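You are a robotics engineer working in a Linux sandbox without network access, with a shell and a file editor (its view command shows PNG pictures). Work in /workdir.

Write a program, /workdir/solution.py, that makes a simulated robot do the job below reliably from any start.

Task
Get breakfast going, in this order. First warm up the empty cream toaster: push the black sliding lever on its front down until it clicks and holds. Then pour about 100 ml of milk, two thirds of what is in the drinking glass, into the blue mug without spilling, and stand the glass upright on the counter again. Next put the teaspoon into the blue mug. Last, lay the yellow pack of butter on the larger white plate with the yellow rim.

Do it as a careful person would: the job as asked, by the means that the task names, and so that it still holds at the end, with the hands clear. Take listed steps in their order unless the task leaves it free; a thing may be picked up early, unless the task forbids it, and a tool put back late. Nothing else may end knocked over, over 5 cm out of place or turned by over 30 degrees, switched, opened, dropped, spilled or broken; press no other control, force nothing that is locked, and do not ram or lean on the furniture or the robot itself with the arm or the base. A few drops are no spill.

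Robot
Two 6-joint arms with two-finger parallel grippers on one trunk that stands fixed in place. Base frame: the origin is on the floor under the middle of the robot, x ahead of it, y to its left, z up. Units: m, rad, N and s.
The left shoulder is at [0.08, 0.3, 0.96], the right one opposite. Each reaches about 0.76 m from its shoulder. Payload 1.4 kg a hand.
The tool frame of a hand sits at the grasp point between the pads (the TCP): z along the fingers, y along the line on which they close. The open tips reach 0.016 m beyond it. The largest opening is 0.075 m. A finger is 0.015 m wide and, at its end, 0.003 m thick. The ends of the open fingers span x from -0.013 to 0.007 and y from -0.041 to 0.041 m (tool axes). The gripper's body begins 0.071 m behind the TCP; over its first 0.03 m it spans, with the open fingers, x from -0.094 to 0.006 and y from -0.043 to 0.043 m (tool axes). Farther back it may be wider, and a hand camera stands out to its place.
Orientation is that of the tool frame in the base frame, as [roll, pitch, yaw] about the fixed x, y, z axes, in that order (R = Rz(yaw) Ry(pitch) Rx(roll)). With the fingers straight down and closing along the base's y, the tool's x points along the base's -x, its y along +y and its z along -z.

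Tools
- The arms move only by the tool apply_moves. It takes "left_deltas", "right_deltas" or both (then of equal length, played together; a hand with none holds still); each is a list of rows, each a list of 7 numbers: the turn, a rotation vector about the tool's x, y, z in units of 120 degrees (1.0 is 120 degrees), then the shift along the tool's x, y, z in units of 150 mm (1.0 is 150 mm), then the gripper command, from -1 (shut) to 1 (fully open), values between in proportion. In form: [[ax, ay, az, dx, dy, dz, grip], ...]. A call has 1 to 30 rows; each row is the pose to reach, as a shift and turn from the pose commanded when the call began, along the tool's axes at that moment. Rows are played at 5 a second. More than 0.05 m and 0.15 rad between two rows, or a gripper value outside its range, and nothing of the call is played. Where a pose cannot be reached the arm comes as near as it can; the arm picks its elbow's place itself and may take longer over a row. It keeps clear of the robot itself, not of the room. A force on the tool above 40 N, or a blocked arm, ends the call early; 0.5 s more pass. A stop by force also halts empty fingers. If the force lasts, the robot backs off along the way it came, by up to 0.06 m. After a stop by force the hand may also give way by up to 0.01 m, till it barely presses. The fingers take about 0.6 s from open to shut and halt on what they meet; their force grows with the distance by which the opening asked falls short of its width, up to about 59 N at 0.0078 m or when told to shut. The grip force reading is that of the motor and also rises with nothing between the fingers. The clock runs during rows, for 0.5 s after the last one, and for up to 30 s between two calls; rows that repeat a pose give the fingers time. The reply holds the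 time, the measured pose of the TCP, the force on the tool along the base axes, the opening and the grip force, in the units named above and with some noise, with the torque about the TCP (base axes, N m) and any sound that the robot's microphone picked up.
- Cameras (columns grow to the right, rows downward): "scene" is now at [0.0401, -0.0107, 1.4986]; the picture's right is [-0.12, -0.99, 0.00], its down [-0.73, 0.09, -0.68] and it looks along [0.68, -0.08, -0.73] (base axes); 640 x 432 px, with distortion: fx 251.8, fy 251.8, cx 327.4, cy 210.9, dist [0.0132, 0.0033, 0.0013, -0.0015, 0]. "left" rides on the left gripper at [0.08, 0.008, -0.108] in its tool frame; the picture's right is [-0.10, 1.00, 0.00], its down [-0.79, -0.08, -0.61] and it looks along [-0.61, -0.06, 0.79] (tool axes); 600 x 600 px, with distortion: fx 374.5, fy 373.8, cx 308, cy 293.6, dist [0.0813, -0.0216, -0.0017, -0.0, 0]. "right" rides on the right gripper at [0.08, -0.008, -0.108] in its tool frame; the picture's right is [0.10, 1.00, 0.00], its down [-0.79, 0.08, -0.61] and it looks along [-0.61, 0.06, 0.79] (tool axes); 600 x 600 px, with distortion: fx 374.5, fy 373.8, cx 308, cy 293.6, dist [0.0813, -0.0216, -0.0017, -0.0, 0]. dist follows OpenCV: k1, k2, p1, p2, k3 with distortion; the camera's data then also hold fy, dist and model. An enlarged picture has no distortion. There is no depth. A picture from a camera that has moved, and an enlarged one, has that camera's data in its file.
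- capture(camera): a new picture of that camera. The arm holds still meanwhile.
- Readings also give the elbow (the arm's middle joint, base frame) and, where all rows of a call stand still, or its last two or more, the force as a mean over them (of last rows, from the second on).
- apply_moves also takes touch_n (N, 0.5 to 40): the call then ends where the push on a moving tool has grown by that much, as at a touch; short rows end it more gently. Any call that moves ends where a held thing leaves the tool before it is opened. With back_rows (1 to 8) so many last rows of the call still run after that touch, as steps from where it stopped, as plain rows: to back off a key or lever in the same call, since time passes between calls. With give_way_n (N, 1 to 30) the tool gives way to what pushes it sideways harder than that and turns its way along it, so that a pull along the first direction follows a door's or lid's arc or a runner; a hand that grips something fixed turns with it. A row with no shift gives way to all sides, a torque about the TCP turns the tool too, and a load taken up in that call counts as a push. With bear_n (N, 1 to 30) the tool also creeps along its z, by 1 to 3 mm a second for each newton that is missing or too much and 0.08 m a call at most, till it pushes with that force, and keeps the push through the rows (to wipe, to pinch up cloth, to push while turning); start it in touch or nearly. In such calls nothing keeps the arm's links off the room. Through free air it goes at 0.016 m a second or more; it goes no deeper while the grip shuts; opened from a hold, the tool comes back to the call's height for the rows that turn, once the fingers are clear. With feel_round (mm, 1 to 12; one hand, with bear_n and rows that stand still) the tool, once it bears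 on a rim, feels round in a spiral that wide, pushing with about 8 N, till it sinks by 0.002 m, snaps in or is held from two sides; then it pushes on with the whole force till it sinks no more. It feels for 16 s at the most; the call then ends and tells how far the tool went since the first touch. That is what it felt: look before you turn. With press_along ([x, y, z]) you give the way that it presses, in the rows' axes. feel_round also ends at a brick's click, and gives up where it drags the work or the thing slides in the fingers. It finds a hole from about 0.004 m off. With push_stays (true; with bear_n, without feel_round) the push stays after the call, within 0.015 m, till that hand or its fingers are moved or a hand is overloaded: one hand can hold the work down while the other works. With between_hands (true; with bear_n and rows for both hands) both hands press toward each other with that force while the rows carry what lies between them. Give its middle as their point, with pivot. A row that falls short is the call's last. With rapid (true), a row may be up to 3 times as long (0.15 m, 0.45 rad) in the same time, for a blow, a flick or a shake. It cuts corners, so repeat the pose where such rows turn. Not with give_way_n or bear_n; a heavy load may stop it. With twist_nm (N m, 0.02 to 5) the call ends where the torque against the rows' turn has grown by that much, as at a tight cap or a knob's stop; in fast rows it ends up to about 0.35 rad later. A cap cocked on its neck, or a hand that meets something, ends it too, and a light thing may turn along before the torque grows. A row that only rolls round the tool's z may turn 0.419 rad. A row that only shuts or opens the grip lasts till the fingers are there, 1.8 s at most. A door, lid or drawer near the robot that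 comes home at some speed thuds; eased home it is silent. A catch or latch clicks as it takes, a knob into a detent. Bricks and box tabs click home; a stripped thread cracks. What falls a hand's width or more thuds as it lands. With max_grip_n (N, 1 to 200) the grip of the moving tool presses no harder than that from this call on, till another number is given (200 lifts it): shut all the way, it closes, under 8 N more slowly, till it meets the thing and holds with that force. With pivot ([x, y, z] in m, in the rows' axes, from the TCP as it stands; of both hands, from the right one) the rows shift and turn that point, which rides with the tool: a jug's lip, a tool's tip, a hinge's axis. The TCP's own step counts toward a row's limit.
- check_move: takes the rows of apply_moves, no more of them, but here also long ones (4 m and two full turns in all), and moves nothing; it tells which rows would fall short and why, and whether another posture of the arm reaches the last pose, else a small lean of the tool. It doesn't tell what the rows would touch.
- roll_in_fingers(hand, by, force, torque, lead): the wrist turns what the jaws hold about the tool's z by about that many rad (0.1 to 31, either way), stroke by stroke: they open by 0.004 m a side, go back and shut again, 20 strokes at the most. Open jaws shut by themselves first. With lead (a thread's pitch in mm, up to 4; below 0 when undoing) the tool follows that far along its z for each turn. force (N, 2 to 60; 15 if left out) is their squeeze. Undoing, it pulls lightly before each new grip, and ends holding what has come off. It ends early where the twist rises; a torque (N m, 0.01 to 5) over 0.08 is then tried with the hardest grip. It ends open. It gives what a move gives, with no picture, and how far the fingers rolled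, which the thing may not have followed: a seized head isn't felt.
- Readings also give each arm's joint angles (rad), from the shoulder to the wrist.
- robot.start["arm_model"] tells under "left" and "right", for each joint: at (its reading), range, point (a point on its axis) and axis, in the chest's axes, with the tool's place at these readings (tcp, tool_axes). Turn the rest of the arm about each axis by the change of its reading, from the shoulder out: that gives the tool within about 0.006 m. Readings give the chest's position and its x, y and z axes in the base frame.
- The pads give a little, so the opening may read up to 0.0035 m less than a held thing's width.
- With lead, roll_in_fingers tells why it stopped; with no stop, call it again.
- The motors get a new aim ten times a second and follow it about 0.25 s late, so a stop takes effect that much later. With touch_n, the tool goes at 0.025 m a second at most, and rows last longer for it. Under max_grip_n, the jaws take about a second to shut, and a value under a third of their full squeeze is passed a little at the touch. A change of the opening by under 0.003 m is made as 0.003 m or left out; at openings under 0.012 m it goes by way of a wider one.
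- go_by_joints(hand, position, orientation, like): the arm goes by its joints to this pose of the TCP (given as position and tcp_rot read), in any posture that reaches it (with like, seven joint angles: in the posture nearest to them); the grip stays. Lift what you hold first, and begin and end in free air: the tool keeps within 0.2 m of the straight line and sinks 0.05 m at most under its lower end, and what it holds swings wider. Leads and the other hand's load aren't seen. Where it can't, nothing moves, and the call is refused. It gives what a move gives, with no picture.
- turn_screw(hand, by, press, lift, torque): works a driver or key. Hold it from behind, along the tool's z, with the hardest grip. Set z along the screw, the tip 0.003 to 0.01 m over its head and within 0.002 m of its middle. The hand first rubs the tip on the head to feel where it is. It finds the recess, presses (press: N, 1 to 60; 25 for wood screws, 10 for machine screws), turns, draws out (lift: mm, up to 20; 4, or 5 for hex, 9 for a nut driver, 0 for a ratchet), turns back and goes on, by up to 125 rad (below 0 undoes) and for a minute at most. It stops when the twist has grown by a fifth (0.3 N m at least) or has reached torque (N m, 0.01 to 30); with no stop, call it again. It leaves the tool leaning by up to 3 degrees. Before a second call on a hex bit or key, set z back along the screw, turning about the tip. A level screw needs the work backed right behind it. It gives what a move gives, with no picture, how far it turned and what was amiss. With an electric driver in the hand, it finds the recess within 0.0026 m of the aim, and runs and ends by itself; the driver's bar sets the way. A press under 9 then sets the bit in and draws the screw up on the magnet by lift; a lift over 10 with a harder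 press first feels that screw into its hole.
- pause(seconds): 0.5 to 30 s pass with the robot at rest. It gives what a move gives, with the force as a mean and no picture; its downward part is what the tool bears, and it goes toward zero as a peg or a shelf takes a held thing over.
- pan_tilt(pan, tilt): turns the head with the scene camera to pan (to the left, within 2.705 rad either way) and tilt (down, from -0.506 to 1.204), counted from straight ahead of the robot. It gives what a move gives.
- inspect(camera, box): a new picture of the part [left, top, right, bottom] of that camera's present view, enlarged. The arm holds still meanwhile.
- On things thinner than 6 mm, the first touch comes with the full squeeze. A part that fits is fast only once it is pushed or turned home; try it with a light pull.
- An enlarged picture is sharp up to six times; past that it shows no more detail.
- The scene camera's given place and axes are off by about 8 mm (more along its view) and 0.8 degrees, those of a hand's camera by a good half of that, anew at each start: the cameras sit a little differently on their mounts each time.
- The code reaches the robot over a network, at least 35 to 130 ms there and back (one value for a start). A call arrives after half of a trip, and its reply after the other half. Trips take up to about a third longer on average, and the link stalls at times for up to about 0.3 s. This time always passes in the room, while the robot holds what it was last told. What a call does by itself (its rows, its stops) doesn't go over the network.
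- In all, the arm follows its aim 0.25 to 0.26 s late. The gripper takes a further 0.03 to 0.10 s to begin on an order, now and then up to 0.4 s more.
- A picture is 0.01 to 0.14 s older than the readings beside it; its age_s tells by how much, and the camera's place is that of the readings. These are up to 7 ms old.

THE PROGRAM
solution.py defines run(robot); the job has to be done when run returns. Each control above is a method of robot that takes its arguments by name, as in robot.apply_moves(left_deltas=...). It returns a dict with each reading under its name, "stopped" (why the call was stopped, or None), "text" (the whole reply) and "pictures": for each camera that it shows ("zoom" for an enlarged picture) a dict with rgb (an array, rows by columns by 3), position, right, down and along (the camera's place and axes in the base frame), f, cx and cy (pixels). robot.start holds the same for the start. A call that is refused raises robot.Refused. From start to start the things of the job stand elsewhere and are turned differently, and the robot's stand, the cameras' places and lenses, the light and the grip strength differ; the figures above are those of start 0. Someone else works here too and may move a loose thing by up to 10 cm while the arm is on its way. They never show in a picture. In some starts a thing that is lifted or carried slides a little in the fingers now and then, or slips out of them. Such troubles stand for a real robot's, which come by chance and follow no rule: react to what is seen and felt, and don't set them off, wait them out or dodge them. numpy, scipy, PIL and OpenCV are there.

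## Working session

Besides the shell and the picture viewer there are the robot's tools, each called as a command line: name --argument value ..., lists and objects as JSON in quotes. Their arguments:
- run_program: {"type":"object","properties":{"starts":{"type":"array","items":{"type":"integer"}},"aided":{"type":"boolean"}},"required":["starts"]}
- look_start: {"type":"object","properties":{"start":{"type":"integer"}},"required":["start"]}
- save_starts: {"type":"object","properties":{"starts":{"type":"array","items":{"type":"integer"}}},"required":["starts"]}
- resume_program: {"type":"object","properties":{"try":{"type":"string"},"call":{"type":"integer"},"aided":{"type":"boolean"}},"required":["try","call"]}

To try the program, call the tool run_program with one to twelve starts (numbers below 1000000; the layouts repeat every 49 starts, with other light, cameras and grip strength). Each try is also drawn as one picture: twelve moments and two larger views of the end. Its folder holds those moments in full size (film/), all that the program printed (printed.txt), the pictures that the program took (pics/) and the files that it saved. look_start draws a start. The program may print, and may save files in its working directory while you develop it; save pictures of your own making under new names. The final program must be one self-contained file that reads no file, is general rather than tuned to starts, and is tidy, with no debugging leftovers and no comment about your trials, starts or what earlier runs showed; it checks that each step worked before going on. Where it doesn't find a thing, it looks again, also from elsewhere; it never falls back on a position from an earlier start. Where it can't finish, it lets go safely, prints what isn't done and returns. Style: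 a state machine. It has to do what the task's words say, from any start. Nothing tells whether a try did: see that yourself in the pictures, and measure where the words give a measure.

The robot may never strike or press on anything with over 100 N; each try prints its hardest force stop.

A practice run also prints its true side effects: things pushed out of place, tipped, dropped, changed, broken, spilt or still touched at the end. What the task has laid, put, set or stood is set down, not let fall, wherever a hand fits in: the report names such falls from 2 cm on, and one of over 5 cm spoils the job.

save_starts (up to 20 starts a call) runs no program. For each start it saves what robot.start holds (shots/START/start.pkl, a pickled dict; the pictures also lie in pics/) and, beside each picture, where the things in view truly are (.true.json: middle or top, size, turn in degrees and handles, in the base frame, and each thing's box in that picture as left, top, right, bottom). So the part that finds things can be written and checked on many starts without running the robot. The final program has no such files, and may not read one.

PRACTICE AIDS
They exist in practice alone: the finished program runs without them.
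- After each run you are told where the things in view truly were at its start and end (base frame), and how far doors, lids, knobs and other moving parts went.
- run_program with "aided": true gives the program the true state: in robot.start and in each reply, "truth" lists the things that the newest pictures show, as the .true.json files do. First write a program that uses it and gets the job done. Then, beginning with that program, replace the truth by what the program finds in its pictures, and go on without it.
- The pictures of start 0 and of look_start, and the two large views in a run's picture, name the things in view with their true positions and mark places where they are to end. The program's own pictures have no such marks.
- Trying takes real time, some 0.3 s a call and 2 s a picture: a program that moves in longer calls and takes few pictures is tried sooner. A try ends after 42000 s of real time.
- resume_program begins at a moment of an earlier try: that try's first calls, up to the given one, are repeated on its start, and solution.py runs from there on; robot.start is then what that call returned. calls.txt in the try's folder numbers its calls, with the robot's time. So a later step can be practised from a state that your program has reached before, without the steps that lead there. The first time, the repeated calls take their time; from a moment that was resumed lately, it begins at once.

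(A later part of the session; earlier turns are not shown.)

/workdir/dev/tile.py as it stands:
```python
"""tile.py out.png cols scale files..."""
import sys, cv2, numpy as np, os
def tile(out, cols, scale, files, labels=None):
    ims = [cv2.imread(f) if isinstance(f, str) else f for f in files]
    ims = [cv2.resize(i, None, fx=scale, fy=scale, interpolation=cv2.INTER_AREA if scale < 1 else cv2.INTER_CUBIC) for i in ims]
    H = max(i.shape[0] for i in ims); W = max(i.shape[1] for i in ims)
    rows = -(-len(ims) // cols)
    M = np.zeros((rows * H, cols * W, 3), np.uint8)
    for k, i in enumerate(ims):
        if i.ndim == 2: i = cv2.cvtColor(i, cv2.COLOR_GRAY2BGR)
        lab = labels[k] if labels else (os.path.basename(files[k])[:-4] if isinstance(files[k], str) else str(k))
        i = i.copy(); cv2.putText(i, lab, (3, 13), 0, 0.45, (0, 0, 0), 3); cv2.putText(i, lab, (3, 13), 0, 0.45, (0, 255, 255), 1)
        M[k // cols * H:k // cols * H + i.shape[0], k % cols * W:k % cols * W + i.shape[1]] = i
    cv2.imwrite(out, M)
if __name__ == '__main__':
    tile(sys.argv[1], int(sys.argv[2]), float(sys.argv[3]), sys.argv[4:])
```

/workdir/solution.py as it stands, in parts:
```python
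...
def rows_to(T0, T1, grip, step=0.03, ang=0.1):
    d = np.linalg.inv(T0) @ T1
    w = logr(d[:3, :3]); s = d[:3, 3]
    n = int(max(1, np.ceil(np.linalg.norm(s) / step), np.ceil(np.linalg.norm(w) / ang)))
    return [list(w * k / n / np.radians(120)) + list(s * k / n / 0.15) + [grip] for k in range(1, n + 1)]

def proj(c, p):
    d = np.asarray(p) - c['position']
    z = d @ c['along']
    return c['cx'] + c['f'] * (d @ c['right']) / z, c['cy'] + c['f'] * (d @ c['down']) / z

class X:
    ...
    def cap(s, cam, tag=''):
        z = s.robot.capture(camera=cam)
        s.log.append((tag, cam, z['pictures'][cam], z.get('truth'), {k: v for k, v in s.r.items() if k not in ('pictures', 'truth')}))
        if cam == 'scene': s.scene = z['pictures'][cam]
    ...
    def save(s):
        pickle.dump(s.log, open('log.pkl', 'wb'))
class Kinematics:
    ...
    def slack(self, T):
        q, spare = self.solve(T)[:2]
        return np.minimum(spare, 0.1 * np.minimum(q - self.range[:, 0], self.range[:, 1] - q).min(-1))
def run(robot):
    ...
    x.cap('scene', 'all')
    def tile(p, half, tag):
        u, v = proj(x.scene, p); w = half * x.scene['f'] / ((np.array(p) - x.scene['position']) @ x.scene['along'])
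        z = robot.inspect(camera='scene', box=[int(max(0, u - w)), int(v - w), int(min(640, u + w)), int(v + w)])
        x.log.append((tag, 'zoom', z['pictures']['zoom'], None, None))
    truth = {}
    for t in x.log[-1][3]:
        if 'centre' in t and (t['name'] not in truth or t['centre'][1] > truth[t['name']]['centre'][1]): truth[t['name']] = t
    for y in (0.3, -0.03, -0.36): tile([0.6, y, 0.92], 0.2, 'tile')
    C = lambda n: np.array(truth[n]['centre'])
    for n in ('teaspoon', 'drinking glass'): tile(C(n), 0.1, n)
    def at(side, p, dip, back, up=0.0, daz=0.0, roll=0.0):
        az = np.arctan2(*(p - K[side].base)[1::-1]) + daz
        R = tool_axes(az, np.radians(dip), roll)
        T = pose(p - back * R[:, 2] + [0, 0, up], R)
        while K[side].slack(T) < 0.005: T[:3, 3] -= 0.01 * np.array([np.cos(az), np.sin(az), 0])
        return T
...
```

View /tmp/a.png

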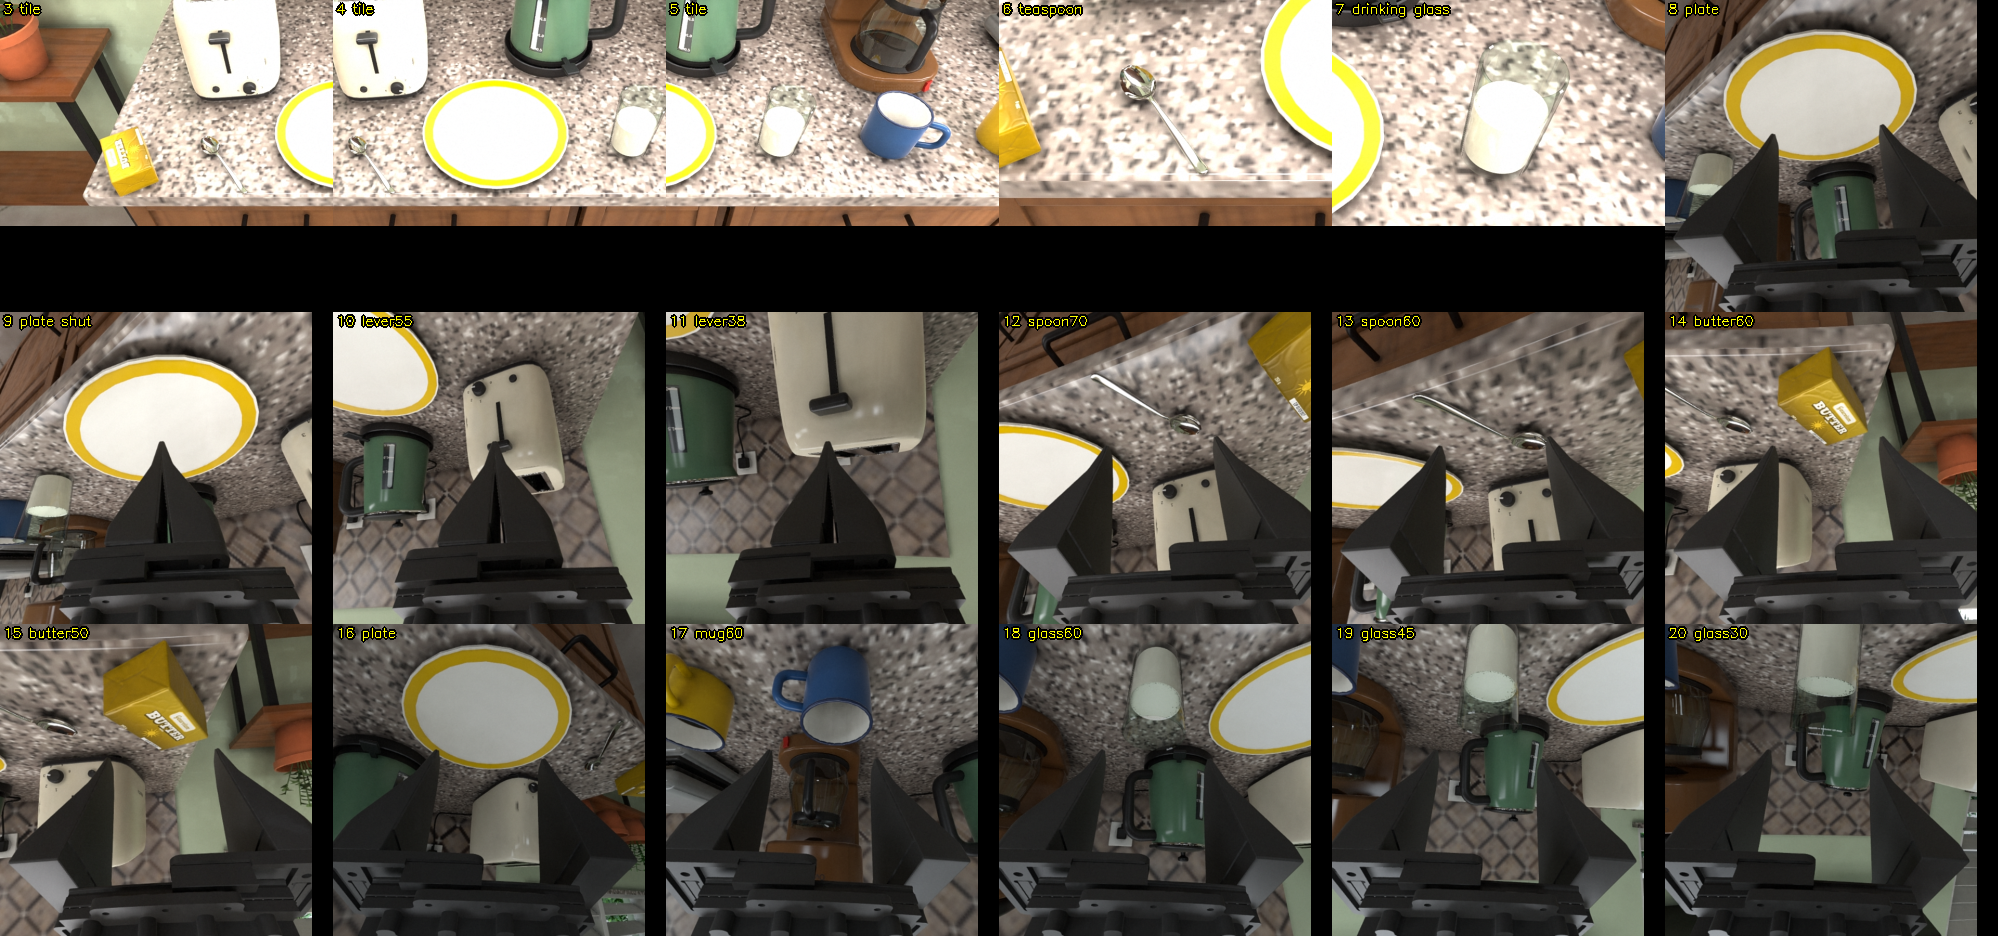

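```bash
cd /workdir; mkdir -p src; cat > src/00_base.py <<'E'
import cv2
import numpy as np
from scipy import ndimage, optimize
from scipy.spatial.transform import Rotation

# ---------------------------------------------------------------- sizes of the things (m)
COUNTER = 0.89
PLATE_RADIUS, PLATE_FLOOR = 0.125, 0.005
RING_RADIUS, RING_HEIGHT = 0.113, 0.015
UP = np.array([0.0, 0.0, 1.0])


class Trouble(Exception):
    """A step did not work."""


# ---------------------------------------------------------------- geometry
def unit(v):
    v = np.asarray(v, float)
    return v / np.linalg.norm(v, axis=-1, keepdims=True)


def turn(vector):
    return Rotation.from_rotvec(np.asarray(vector, float)).as_matrix()


def turn_vector(R):
    return Rotation.from_matrix(R).as_rotvec()


def pose(position=(0, 0, 0), R=np.eye(3)):
    position, R = np.asarray(position, float), np.asarray(R)
    T = np.zeros(np.broadcast_shapes(position.shape[:-1], R.shape[:-2]) + (4, 4))
    T[..., :3, :3], T[..., :3, 3], T[..., 3, 3] = R, position, 1
    return T


def carry(T, points):
    """Points given in frame T, in the frame that T is given in."""
    return np.asarray(points, float) @ np.swapaxes(T[..., :3, :3], -1, -2) + (T[..., None, :3, 3] if T.ndim > 2 else T[:3, 3])


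def nudged(T, step):
    """T shifted by step[:3] and turned about its origin by step[3:], both in base axes."""
    return pose(T[:3, 3] + step[:3], turn(step[3:]) @ T[:3, :3])


def shifted(T, shift):
    return pose(shift) @ T


def heading(angle):
    return np.stack([np.cos(angle), np.sin(angle), np.zeros_like(angle)], -1)


def bearing(v):
    return np.arctan2(v[..., 1], v[..., 0])


def wrap(angle):
    return (angle + np.pi) % (2 * np.pi) - np.pi


def on_counter(xy, height=0.0):
    return np.array([xy[0], xy[1], COUNTER + height])


def circle(radius, height=0.0, count=72):
    return radius * heading(np.arange(count) * 2 * np.pi / count) + height * UP


def tool_axes(azimuth, dip, roll=0.0):
    """Fingers point toward azimuth and dip below the level; without roll the camera is on the lower side."""
    azimuth, dip, roll = np.broadcast_arrays(*(np.asarray(a, float) for a in (azimuth, dip, roll)))
    z = heading(azimuth) * np.cos(dip)[..., None] - UP * np.sin(dip)[..., None]
    y = heading(azimuth + np.pi / 2)
    x = np.cross(y, z)
    c, s = np.cos(roll)[..., None], np.sin(roll)[..., None]
    return np.stack([c * x + s * y, c * y - s * x, z], -1)

E
cat > src/10_view.py <<'E'

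# ---------------------------------------------------------------- pictures
class View:
    """A picture without distortion, and the pose of its camera."""

    def __init__(self, picture):
        self.K = np.array([[picture["f"], 0, picture["cx"]], [0, picture.get("fy", picture["f"]), picture["cy"]], [0, 0, 1.0]])
        self.rgb = np.ascontiguousarray(picture["rgb"][..., :3])
        if "dist" in picture:
            size = self.rgb.shape[1::-1]
            maps = cv2.initUndistortRectifyMap(self.K, np.array(picture["dist"], float), None, self.K, size, cv2.CV_32FC1)
            self.rgb = cv2.remap(self.rgb, *maps, cv2.INTER_CUBIC, borderMode=cv2.BORDER_REPLICATE)
        axes = np.column_stack([picture[k] for k in ("right", "down", "along")])
        self.T = pose(picture["position"], Rotation.from_matrix(axes).as_matrix())
        self.free = np.ones(self.rgb.shape[:2], bool)
        self.grey = cv2.cvtColor(self.rgb, cv2.COLOR_RGB2GRAY).astype(np.float32)

    @property
    def eye(self):
        return self.T[:3, 3]

    def project(self, points, T=None):
        T = self.T if T is None else T
        local = (np.asarray(points, float) - T[:3, 3]) @ T[:3, :3]
        return (local @ self.K.T)[..., :2] / np.maximum(local[..., 2:], 1e-4)

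    def rays(self, pixels):
        pixels = np.asarray(pixels, float)
        flat = (pixels - self.K[:2, 2]) / np.diag(self.K)[:2]
        return unit(np.concatenate([flat, np.ones_like(flat[..., :1])], -1) @ self.T[:3, :3].T)

    def drop(self, pixels, height=0.0):
        """Where the pixels' rays meet the level plane at this height over the counter."""
        rays = self.rays(pixels)
        return self.eye + rays * (COUNTER + height - self.eye[2]) / np.minimum(rays[..., 2:], -1e-3)

    def pixel_size(self, point):
        return (np.asarray(point) - self.eye) @ self.T[:3, 2] / self.K[0, 0]

    def shows(self, pixels):
        return sample(self.free.astype(np.float32), pixels) > 0.99

    def tint(self, name):
        """How yellow or blue each pixel is, whatever the brightness."""
        r, g, b = np.moveaxis(cv2.GaussianBlur(self.rgb.astype(np.float32), (0, 0), 0.8), -1, 0)
        lead = np.minimum(r, 1.3 * g) - b - 1.5 * np.maximum(r - 1.45 * g, 0) if name == "yellow" else b - r
        return lead / (np.maximum(np.maximum(r, g), b) + 12)


def sample(image, pixels):
    """The image's values at these (column, row) places; 0 outside."""
    pixels = np.asarray(pixels, np.float32)
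    flat = np.clip(pixels.reshape(-1, 2), -1e4, 1e4)
    flat = np.concatenate([flat, np.zeros((-len(flat) % 1024, 2), np.float32)]).reshape(-1, 1024, 2)
    values = cv2.remap(image, flat, None, cv2.INTER_LINEAR).reshape((-1,) + image.shape[2:])
    return values[:pixels.size // 2].reshape(pixels.shape[:-1] + image.shape[2:])


def blur(image, sigma):
    return cv2.GaussianBlur(image, (0, 0), sigma)


def blobs(mask, least):
    """The mask's connected parts of at least so many pixels, largest first."""
    count, labels, stats, _ = cv2.connectedComponentsWithStats(mask.astype(np.uint8))
    order = 1 + np.argsort(-stats[1:, cv2.CC_STAT_AREA])
    return [labels == k for k in order[:12] if stats[k, cv2.CC_STAT_AREA] >= least]


def pixels_of(mask):
    return np.argwhere(mask)[:, ::-1].astype(float)


class Grid:
    """A raster over a rectangle of the counter: rows along x, columns along y."""

    def __init__(self, low, high, cell):
        self.low, self.cell = np.array(low, float), cell
        self.shape = tuple(np.round((np.array(high) - low) / cell).astype(int))

    def place(self, cells, height=0.0):
        xy = self.low + np.asarray(cells, float) * self.cell
        return np.concatenate([xy, np.full(xy.shape[:-1] + (1,), COUNTER + height)], -1)

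    def points(self, height=0.0):
        return self.place(np.moveaxis(np.indices(self.shape), 0, -1), height)

    def draw(self, view, image, height=0.0):
        """The image of a view as seen from above, and where that is valid."""
        pixels = view.project(self.points(height))
        return sample(image, pixels), view.shows(pixels)


# ---------------------------------------------------------------- the counter's pattern as a map
def speckle(grey, valid):
    weight = valid.astype(np.float32)
    mean = lambda image, sigma: blur(image * weight, sigma) / (blur(weight, sigma) + 1e-4)
    detail = mean(grey, 0.8) - mean(grey, 5)
    return weight * detail / np.sqrt(mean(detail ** 2, 8) + 9)


class CounterMap:
    """The stone's pattern as the head sees it; a hand's camera finds its true pose against it."""

    PATCH = 16

    def __init__(self, views):
        self.grid = Grid((0.34, -0.80), (0.95, 0.65), 0.001)
        grey, best = np.zeros(self.grid.shape, np.float32), np.zeros(self.grid.shape)
        for view in views:
            layer, valid = self.grid.draw(view, view.grey)
            rank = ndimage.distance_transform_edt(valid)
            grey[rank > best] = layer[rank > best]
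            best = np.maximum(best, rank)
        self.pattern = speckle(grey, best > 0)

    def matches(self, view, reach, least):
        """Points of the map and the pixels that show them."""
        low = np.maximum(view.eye[:2] - 0.45, self.grid.low)
        corner = np.round((low - self.grid.low) / self.grid.cell).astype(int)
        end = np.minimum(corner + 900, self.grid.shape)
        part = Grid(self.grid.place(corner)[:2], self.grid.place(end)[:2], self.grid.cell)
        height = view.eye[2] - COUNTER
        layer, valid = part.draw(view, blur(view.grey, max(0.5, 0.12 / max(height, 0.05))))
        valid &= np.linalg.norm(part.points() - view.eye, axis=-1) < 5 * height
        seen, n = speckle(layer, valid), self.PATCH
        whole = cv2.erode(valid.astype(np.uint8), np.ones((2 * n + 1,) * 2), borderValue=0)
        stride = int(np.clip(np.sqrt(whole.sum() / 220), 6, 30))
        padded = np.pad(self.pattern, reach + n)
        found = []
        for i, j in np.argwhere(whole[::stride, ::stride]) * stride:
            patch = seen[i - n:i + n + 1, j - n:j + n + 1]
            a, b = corner + (i, j)
            window = padded[a:a + 2 * (reach + n) + 1, b:b + 2 * (reach + n) + 1]
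            score = cv2.matchTemplate(window, patch, cv2.TM_CCOEFF_NORMED)
            _, top, _, (v, u) = cv2.minMaxLoc(score)
            if top < least or patch.std() < 0.6 or min(u, v) < 1 or max(u, v) > 2 * reach - 1:
                continue
            fine = [0.5 * (p - q) / min(p + q - 2 * top, -1e-6) for p, q in ((score[u - 1, v], score[u + 1, v]), (score[u, v - 1], score[u, v + 1]))]
            found.append([i, j, i + u - reach + fine[0], j + v - reach + fine[1]])
        found = np.array(found).reshape(-1, 4)
        return part.place(found[:, 2:]), view.project(part.place(found[:, :2]))

    def locate(self, view):
        """Corrects the view's pose; tells whether the pattern was recognised."""
        first = view.T

        def misfit(step, points, pixels):
            view.T = nudged(first, step)
            miss = (view.drop(pixels) - points)[:, :2] * (view.eye[2] - COUNTER) / np.linalg.norm(points - view.eye, axis=1)[:, None]
            return np.concatenate([miss.ravel() / 0.0004, step[:3] / 0.02, step[3:] / 0.08])

        step, good = np.zeros(6), []
        for reach, least in ((55, 0.42), (10, 0.45), (4, 0.5)):
            points, pixels = self.matches(view, reach, least)
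            if len(points) >= 8:
                seen = view.drop(pixels)[:, :2] * 1000
                good = cv2.estimateAffine2D(seen, points[:, :2] * 1000, ransacReprojThreshold=1 + reach / 12)[1].ravel() > 0
            if len(points) < 8 or good.sum() < 8:
                view.T = first
                return False
            step = optimize.least_squares(misfit, step, args=(points[good], pixels[good]), loss="soft_l1", x_scale=0.01).x
            good = np.hypot(*misfit(step, points, pixels)[:-6].reshape(-1, 2).T) < 2.5
        spread = np.linalg.svd(points[good] - points[good].mean(0), compute_uv=False)[1] / np.sqrt(good.sum()) if good.sum() > 3 else 0
        self.last = (good.sum(), len(good), spread)
        if good.sum() < 20 or spread < 0.012 or np.linalg.norm(step[:3]) > 0.06 or np.linalg.norm(step[3:]) > 0.22:
            view.T = first
            return False
        view.T = nudged(first, step)
        return True

E
cat > src/20_plate.py <<'E'

# ---------------------------------------------------------------- finding things
def ring_points(view, centre):
    """Pixels along the middle of the plate's yellow ring."""
    tint, radii = view.tint("yellow"), RING_RADIUS + np.linspace(-0.022, 0.022, 45)
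    pixels = view.project(np.stack([circle(r, RING_HEIGHT, 96) for r in radii], 1) + on_counter(centre))
    weight = (sample(tint, pixels) - 0.3).clip(0, 0.15) / 0.15
    width = weight.sum(1)
    good = view.shows(pixels).all(1) & (width > 8) & (width < 26) & (weight[:, [0, -1]].sum(1) == 0)
    return (pixels * weight[..., None]).sum(1)[good] / width[good, None]


def find_plate(view):
    """The middle of the plate with the yellow rim."""
    grid = Grid((0.25, -0.9), (1.0, 0.8), 0.004)
    yellow = (grid.draw(view, view.tint("yellow"), RING_HEIGHT)[0] > 0.35).astype(np.float32)
    radius = np.hypot(*(np.indices((71, 71)) - 35)) * grid.cell
    ring, inside = np.abs(radius - RING_RADIUS) < 0.005, radius < RING_RADIUS - 0.018
    score = cv2.filter2D(yellow, -1, ring / ring.sum() - inside / inside.sum(), borderType=cv2.BORDER_CONSTANT)
    if score.max() < 0.4:
        return None
    centre = grid.place(np.unravel_index(score.argmax(), score.shape))[:2]
    points = view.drop(ring_points(view, centre), RING_HEIGHT)[:, :2]
    if len(points) < 25:
        return None
    misfit = lambda c: np.linalg.norm(points - c, axis=1) - RING_RADIUS
    return on_counter(optimize.least_squares(misfit, centre, loss="soft_l1", f_scale=0.001).x)


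def seat_head(view, plate):
    """The step that corrects the head camera's tilt and height, so that the plate's ring is round and true to size."""
    first, pixels = view.T, ring_points(view, plate)

    def misfit(x):
        view.T = nudged(first, np.array([0, 0, *x[2:], 0]))
        miss = np.linalg.norm(view.drop(pixels, RING_HEIGHT)[:, :2] - x[:2], axis=1) - RING_RADIUS
        return np.concatenate([miss / 0.0006, x[2:] / [0.008, 0.012, 0.012]])

    x = optimize.least_squares(misfit, [*plate[:2], 0, 0, 0], loss="soft_l1", x_scale=0.01).x
    view.T = first
    return np.array([0, 0, *x[2:], 0])

E
cat > dev/lib.py <<'E'
import glob, pickle, sys, time
sys.path.insert(0, '/workdir/dev')
from tile import tile
for _f in sorted(glob.glob('/workdir/src/*.py')):
    exec(compile(open(_f).read(), _f, 'exec'))
np.set_printoptions(precision=4, suppress=True, linewidth=200)
def load(run): return pickle.load(open(f'/workdir/runs/{run}/log.pkl', 'rb'))
def truth_of(tr, name):
    c = [t for t in tr or [] if t['name'] == name]
    return max(c, key=lambda t: t['centre'][1]) if c else None
def read_pose(r, side): return pose(r[side + '_position'], Rotation.from_euler('xyz', r[side + '_tcp_rot']).as_matrix())
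def bgr(v): return v.rgb[:, :, ::-1].copy()
def dots(im, px, col=(255, 0, 255), r=1):
    for p in np.reshape(px, (-1, 2)):
        if np.abs(p).max() < 5000: cv2.circle(im, (int(round(p[0] * 8)), int(round(p[1] * 8))), r * 8 if r else 3, col, -1, cv2.LINE_AA, 3)
    return im
E
cat > /tmp/t1.py <<'E'
import sys; sys.path.insert(0,'/workdir/dev')
from lib import *
for run in sys.argv[1:]:
    L=load(run)
    tiles=[View(l[2]) for l in L if l[0]=='tile']
    p=find_plate(tiles[1]); st=seat_head(tiles[1],p)
    for v in tiles: v.T=nudged(v.T,st)
    p2=find_plate(tiles[1]); tp=np.array(truth_of(L[2][3],'plate')['centre'])
    print(run,'plate',(p-tp)[:2],(p2-tp)[:2],'seat',st[2],np.degrees(st[3:5]))
    M=CounterMap(tiles)
    for tag,cam,c,tr,r in L:
        if cam in('left','right') and tag!='start':
            v=View(c); v.free[400:]=False; T0=v.T; t=time.time(); M.last=None; ok=M.locate(v)
            H=read_pose(r,cam); H2=v.T@np.linalg.inv(T0)@H
            e=turn_vector(H2[:3,:3]@H[:3,:3].T)
            print(f'{cam:5s} {tag:10s}',ok,M.last and (int(M.last[0]),M.last[1],round(M.last[2],3)),'tcp mm',((H2-H)[:3,3]*1000).round(1),'rot',np.degrees(e).round(1),'tool',np.degrees(e@H[:3,:3]).round(1),f'{time.time()-t:.1f}s', (find_plate(v)-p2)[:2] if tag=='plate' and find_plate(v) is not None else '')
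E
python3 /tmp/t1.py 006_start0 006_start1 006_start4
```

```text
006_start0 plate [-0.0016  0.0138] [-0.005   0.0162] seat -0.009083090801509082 [ 0.2169 -0.2581]
left  plate      True (26, 31, np.float64(0.108)) tcp mm [-8.2 29.1 -2.8] rot [0.9 3.8 1.4] tool [ 0.5  3.7 -1.8] 0.4s [0.0034 0.0051]
left  plate shut True (42, 52, np.float64(0.084)) tcp mm [-8.4 21.7 -9.9] rot [0.4 3.4 1.7] tool [ 0.7  3.1 -2.1] 0.4s 
left  lever55    True (82, 86, np.float64(0.094)) tcp mm [ -9.2  11.3 -14.5] rot [-1.3  3.1  1.2] tool [ 0.9  2.8 -2.1] 0.4s 
left  lever38    True (29, 31, np.float64(0.034)) tcp mm [ -7.   11.5 -18.1] rot [-1.1  3.2  0.6] tool [ 0.6  2.9 -1.7] 0.4s 
left  spoon70    True (71, 73, np.float64(0.099)) tcp mm [-10.  14.  -9.] rot [-1.1  3.1  2. ] tool [ 1.   2.8 -2.5] 0.4s 
left  spoon60    True (70, 70, np.float64(0.09)) tcp mm [ -9.2  13.8 -10.9] rot [-1.2  3.3  1.7] tool [ 0.8  2.9 -2.4] 0.4s 
left  butter60   True (90, 90, np.float64(0.116)) tcp mm [ -9.2   5.7 -11.2] rot [-2.1  2.8  1.4] tool [ 1.1  2.8 -2.3] 0.4s 
left  butter50   True (67, 67, np.float64(0.112)) tcp mm [ -9.    7.2 -13.5] rot [-2.2  2.8  1.2] tool [ 0.8  2.9 -2.2] 0.4s 
right plate      True (78, 87, np.float64(0.105)) tcp mm [-3.6 18.3 -0. ] rot [ 1.8 -0.3 -0.6] tool [-1.1 -1.1  1.2] 0.4s [-0.0001 -0.0007]
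right mug60      True (104, 107, np.float64(0.108)) tcp mm [-0.2 19.5  1.9] rot [ 1.9 -1.4 -0.3] tool [-1.6 -1.2  1.2] 0.4s 
right glass60    True (83, 87, np.float64(0.077)) tcp mm [-2.2 18.8  1.1] rot [ 1.9 -0.9 -0.4] tool [-1.3 -1.2  1.2] 0.4s 
right glass45    True (72, 73, np.float64(0.076)) tcp mm [-3.  17.9  2.8] rot [ 2.  -0.8  0.2] tool [-1.4 -1.2  1.2] 0.4s 
right glass30    True (36, 36, np.float64(0.069)) tcp mm [-4.9 18.   4.9] rot [ 1.8 -0.8  0.8] tool [-1.5 -1.1  1.1] 0.4s 
006_start1 plate [-0.0011 -0.001 ] [-0.0212  0.0038] seat -0.01851811914142063 [0.4509 0.2103]
left  plate      True (53, 69, np.float64(0.097)) tcp mm [-15.7   3.   -7.3] rot [2.3 0.5 0.5] tool [-1.8  1.7  0.3] 0.4s [-0.0002  0.0009]
left  plate shut True (84, 95, np.float64(0.101)) tcp mm [-15.8   2.6  -7.3] rot [2.5 0.5 0.4] tool [-1.8  1.7  0.3] 0.4s 
left  lever55    True (79, 81, np.float64(0.091)) tcp mm [-15.7  -1.9  -6.6] rot [1.6 1.2 0.4] tool [-1.3  1.5  0.4] 0.4s 
left  lever38    True (54, 55, np.float64(0.061)) tcp mm [-16.9  -3.1  -6.3] rot [1.3 1.4 0.6] tool [-1.1  1.6  0.4] 0.4s 
left  spoon70    True (72, 78, np.float64(0.099)) tcp mm [-15.4   1.5  -5.7] rot [1.9 1.  0.3] tool [-1.6  1.5  0.2] 0.4s 
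left  spoon60    True (74, 76, np.float64(0.099)) tcp mm [-16.    1.7  -5.3] rot [1.7 1.1 0.5] tool [-1.5  1.5  0.3] 0.3s 
left  butter60   True (82, 86, np.float64(0.116)) tcp mm [-15.1  -2.4  -5.4] rot [1.  1.4 0.4] tool [-1.1  1.4  0.2] 0.4s 
left  butter50   True (59, 59, np.float64(0.103)) tcp mm [-14.8  -2.6  -4.9] rot [0.8 1.5 0.4] tool [-0.9  1.4  0.3] 0.4s 
right plate      True (80, 88, np.float64(0.117)) tcp mm [-19.3   5.8  -4. ] rot [0.3 0.3 0.8] tool [-0.7  0.1 -0.6] 0.4s [-0.0002 -0.0007]
right mug60      True (98, 99, np.float64(0.108)) tcp mm [-20.2  10.7  -3.1] rot [ 0.6 -0.1  1.1] tool [-1.1  0.1 -0.6] 0.4s 
right glass60    True (113, 117, np.float64(0.098)) tcp mm [-20.1   8.1  -3.5] rot [0.5 0.1 1. ] tool [-0.9  0.  -0.6] 0.4s 
right glass45    True (114, 115, np.float64(0.097)) tcp mm [-20.2   9.1  -3.4] rot [0.  0.1 1.2] tool [-0.9  0.1 -0.8] 0.4s 
right glass30    True (79, 79, np.float64(0.089)) tcp mm [-19.9   8.6  -2.9] rot [-0.4  0.1  1.1] tool [-0.7  0.1 -0.9] 0.4s 
006_start4 plate [-0.0137  0.011 ] [-0.0113  0.0098] seat 0.003992491241680136 [-0.0827  0.0675]
left  plate      True (59, 69, np.float64(0.127)) tcp mm [-19.8   8.4  -3.2] rot [-0.3 -1.6  0.5] tool [-0.8 -1.5 -0.1] 0.4s [-0.0004  0.001 ]
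left  plate shut True (73, 84, np.float64(0.108)) tcp mm [-19.8   8.7  -3.1] rot [-0.3 -1.6  0.5] tool [-0.8 -1.5 -0.1] 0.4s 
left  lever55    True (73, 76, np.float64(0.096)) tcp mm [-23.3   3.5  -3.9] rot [ 0.1 -1.7  0.3] tool [-0.6 -1.6  0.1] 0.4s 
left  lever38    True (48, 50, np.float64(0.059)) tcp mm [-24.2   3.8  -5.3] rot [ 0.2 -1.6  0.4] tool [-0.7 -1.5  0.3] 0.4s 
left  spoon70    True (97, 97, np.float64(0.124)) tcp mm [-22.5   2.8  -1.2] rot [-0.1 -1.7  0.1] tool [-0.4 -1.7 -0. ] 0.4s 
left  spoon60    True (88, 89, np.float64(0.078)) tcp mm [-22.1   3.5  -1.1] rot [-0.  -1.6  0.3] tool [-0.5 -1.6 -0. ] 0.4s 
left  butter60   True (76, 78, np.float64(0.113)) tcp mm [-23.2   0.3  -1.4] rot [ 0.3 -1.7  0.2] tool [-0.3 -1.7 -0.1] 0.4s 
left  butter50   True (53, 53, np.float64(0.09)) tcp mm [-23.5   1.1  -1.9] rot [ 0.4 -1.6  0.3] tool [-0.4 -1.6  0. ] 0.3s 
right plate      True (91, 100, np.float64(0.108)) tcp mm [ -9.2   6.6 -14. ] rot [-3.   0.4  1.7] tool [ 1.6  1.6 -2.6] 0.4s [-0.     -0.0007]
right mug60      True (110, 111, np.float64(0.104)) tcp mm [ -7.5  15.7 -13.6] rot [-1.8  1.8  1.7] tool [ 0.9  1.5 -2.5] 0.4s 
right glass60    True (92, 100, np.float64(0.114)) tcp mm [ -7.6  10.  -13.7] rot [-2.3  1.2  1.5] tool [ 1.2  1.4 -2.4] 0.5s 
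right glass45    True (88, 91, np.float64(0.117)) tcp mm [ -4.4  10.  -15.2] rot [-2.4  1.2  1. ] tool [ 0.9  1.4 -2.3] 0.4s 
right glass30    True (28, 28, np.float64(0.078)) tcp mm [ -1.4   9.4 -15.4] rot [-2.3  1.2  0.5] tool [ 0.7  1.4 -2.1] 0.4s 
```

```bash
cd /workdir; cat > /tmp/t2.py <<'E'
import sys; sys.path.insert(0,'/workdir/dev')
from lib import *
# radial profile of the plate in views, joint estimate of edge radii/heights
def edges(v,c):
    radii=np.linspace(0.09,0.135,181)
    px=v.project(np.stack([circle(r,RING_HEIGHT,96) for r in radii],1)+c)
    b=sample(v.rgb[...,2].astype(np.float32),px); r=sample(v.rgb[...,0].astype(np.float32),px)
    out=[[],[],[]]
    for k in range(96):
        if not v.shows(px[k]).all() or b[k,:20].min()<100: continue
        hi=np.median(b[k,:20]); lo=b[k,60:120].min()
        m=b[k]<(hi+lo)/2
        i=np.argmax(m); j=i+np.argmin(m[i:])
        if not 40<j-i<90: continue
        out[0].append(px[k,i]); out[1].append(px[k,j])
        g=np.gradient(ndimage.gaussian_filter1d(r[k],2)); e=j+np.argmin(g[j:j+30]); out[2].append(px[k,e])
    return [np.array(o) for o in out]
for run in ['006_start0','006_start1','006_start4']:
    L=load(run)
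    tiles=[View(l[2]) for l in L if l[0]=='tile']
    p=find_plate(tiles[1]); st=seat_head(tiles[1],p)
    for v in tiles: v.T=nudged(v.T,st)
    p=find_plate(tiles[1]); M=CounterMap(tiles); V=[tiles[1]]
    for tag,cam,c,tr,r in L:
        if cam in('left','right') and tag=='plate':
            v=View(c); v.free[400:]=False; M.locate(v); V.append(v)
    E=[edges(v,p) for v in V]
    for k in range(3):
        f=lambda x: np.concatenate([np.linalg.norm(v.drop(e[k],x[3])[:,:2]-x[:2],axis=1)-x[2] for v,e in zip(V,E)])
        s=optimize.least_squares(f,[*p[:2],0.11,0.015],loss='soft_l1',f_scale=0.0005)
        print(run,k,s.x[2:],np.median(np.abs(s.fun)))
L=load('006_start0')
ims=[]
def crop(i,u,v,w,s=4):
    im=bgr(View(L[i][2]))[max(0,v-w):v+w,max(0,u-w):u+w]; return cv2.resize(im,(480,480),interpolation=cv2.INTER_CUBIC)
print([(i,l[0]) for i,l in enumerate(L)])
tile('/tmp/a.png',3,1,[bgr(View(L[i][2]))[:400] for i in (9,11,13,18,19,20)])
E
python3 /tmp/t2.py
```

```text
006_start0 0 [0.1066 0.0116] 0.00033541897692356687
006_start0 1 [0.1207 0.0152] 0.000338266462796305
006_start0 2 [0.1242 0.0148] 0.0006151126174546648
006_start1 0 [0.1066 0.0118] 0.0002675826844016557
006_start1 1 [0.1202 0.0157] 0.0002692368270284448
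006_start1 2 [0.1241 0.0152] 0.00045720262870376643
006_start4 0 [0.1062 0.0122] 0.00016185804450424834
006_start4 1 [0.1206 0.0152] 0.00016410779021600735
006_start4 2 [0.1235 0.0158] 0.0003983872989377357
[(0, 'start'), (1, 'start'), (2, 'all'), (3, 'tile'), (4, 'tile'), (5, 'tile'), (6, 'teaspoon'), (7, 'drinking glass'), (8, 'plate'), (9, 'plate shut'), (10, 'lever55'), (11, 'lever38'), (12, 'spoon70'), (13, 'spoon60'), (14, 'butter60'), (15, 'butter50'), (16, 'plate'), (17, 'mug60'), (18, 'glass60'), (19, 'glass45'), (20, 'glass30')]
```

View /tmp/a.png

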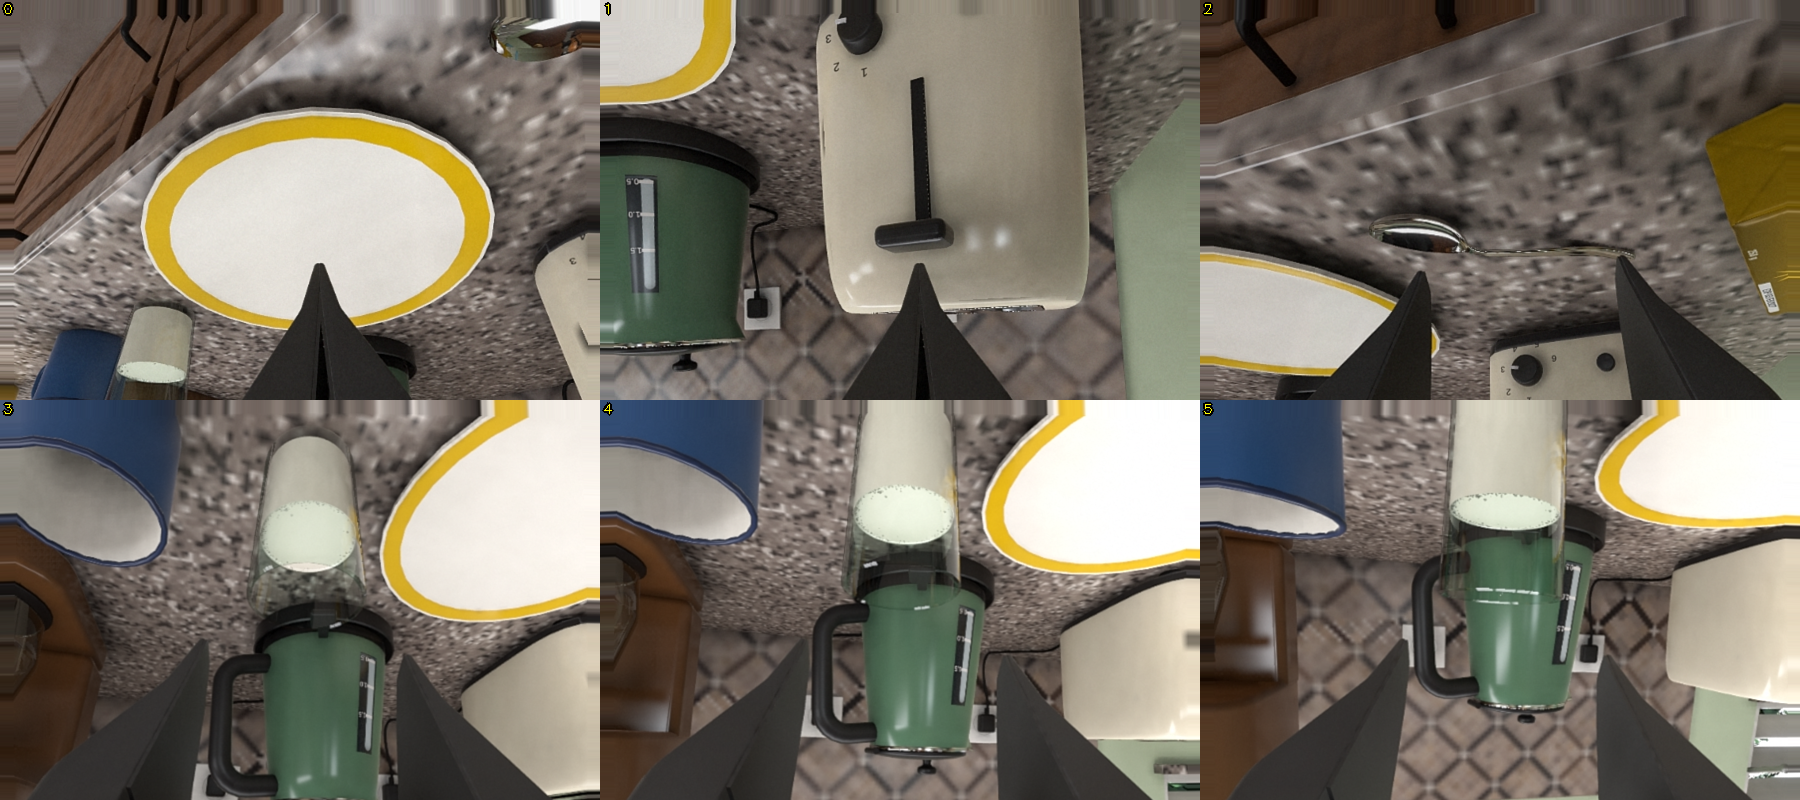

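```bash
cd /workdir; python3 - <<'E'
s=open('solution.py').read()
a=s.index("    for y in (0.3, -0.03, -0.36)")
s=s[:a]+'''    def tile2(p, half, tag):
        u, v = proj(x.scene, p); w = half * x.scene['f'] / ((np.array(p) - x.scene['position']) @ x.scene['along'])
        z = robot.inspect(camera='scene', box=[int(max(0, u - w)), int(v - w * 0.675), int(min(640, u + w)), int(v + w * 0.675)])
        x.log.append((tag, 'zoom', z['pictures']['zoom'], z.get('truth'), None))
    for y in (0.27, -0.03, -0.36): tile2([0.58, y, 0.92], 0.25, 'tile')
    for l in x.log[-3:]:
        for t in l[3]:
            if 'centre' in t and (t['name'] not in truth or t['centre'][1] >= truth[t['name']]['centre'][1]): truth[t['name']] = t
    C = lambda n: np.array(truth[n]['centre'])
    for n in ('teaspoon', 'drinking glass'): tile2(C(n) + [0.01, 0.02, 0], 0.15, n)
    def at(side, p, dip, dist, off, daz=0.0):
        # the camera sees p at this distance, off rad toward the top of the picture
        az = np.arctan2(*(p - K[side].base)[1::-1]) + daz
        while True:
            R = tool_axes(az, np.radians(dip))
            a = np.radians(37.6) - off
            T = pose(p - R @ (np.array([0.08, 0, -0.108]) + dist * np.array([-np.sin(a), 0, np.cos(a)])), R)
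            if K[side].slack(T) > 0.005 or dip < 30: return T
            dip -= 2
    def look(side, T, tag, grip=1):
        rows = rows_to(read_pose(x.r, side), T, grip, 0.04, 0.12)
        x.r = robot.apply_moves(**{side + '_deltas': rows + [rows[-1]] * 3})
        if tag: x.cap(side, tag)
    lever = np.array(truth['toaster lever']['handles'][0])
    look('left', pose([0.36, 0.33, 1.08], tool_axes(0, 1.0)), None)
    look('left', at('left', C('plate'), 70, 0.26, 0.1), 'plate')
    look('left', at('left', lever, 60, 0.22, 0.2), 'lever60', -1)
    look('left', at('left', lever, 38, 0.17, 0.2), 'lever38', -1)
    look('left', at('left', C('teaspoon'), 75, 0.25, 0.3), 'spoon far')
    look('left', at('left', C('teaspoon'), 70, 0.19, 0.25), 'spoon near')
    look('left', at('left', C('butter pack'), 70, 0.27, 0.3), 'butter far')
    look('left', at('left', C('butter pack'), 55, 0.21, 0.3), 'butter near')
    look('left', pose([0.32, 0.40, 1.08], tool_axes(0.3, 1.0)), None)
    look('right', pose([0.34, -0.33, 1.12], tool_axes(0, 1.0)), None)
    look('right', at('right', C('plate'), 70, 0.26, 0.1), 'plate')
    look('right', pose([0.40, -0.28, 1.08], tool_axes(0, 1.0)), None)
    look('right', at('right', C('enamel mug'), 65, 0.28, 0.3), 'mug')
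    look('right', at('right', C('drinking glass') - [0, 0, 0.02], 60, 0.28, 0.3), 'glass60')
    look('right', at('right', C('drinking glass') - [0, 0, 0.02], 32, 0.22, 0.38), 'glass30')
    x.save()
'''
open('solution.py','w').write(s)
E
cp solution.py dev/survey.py
```

```text
(no output)
```

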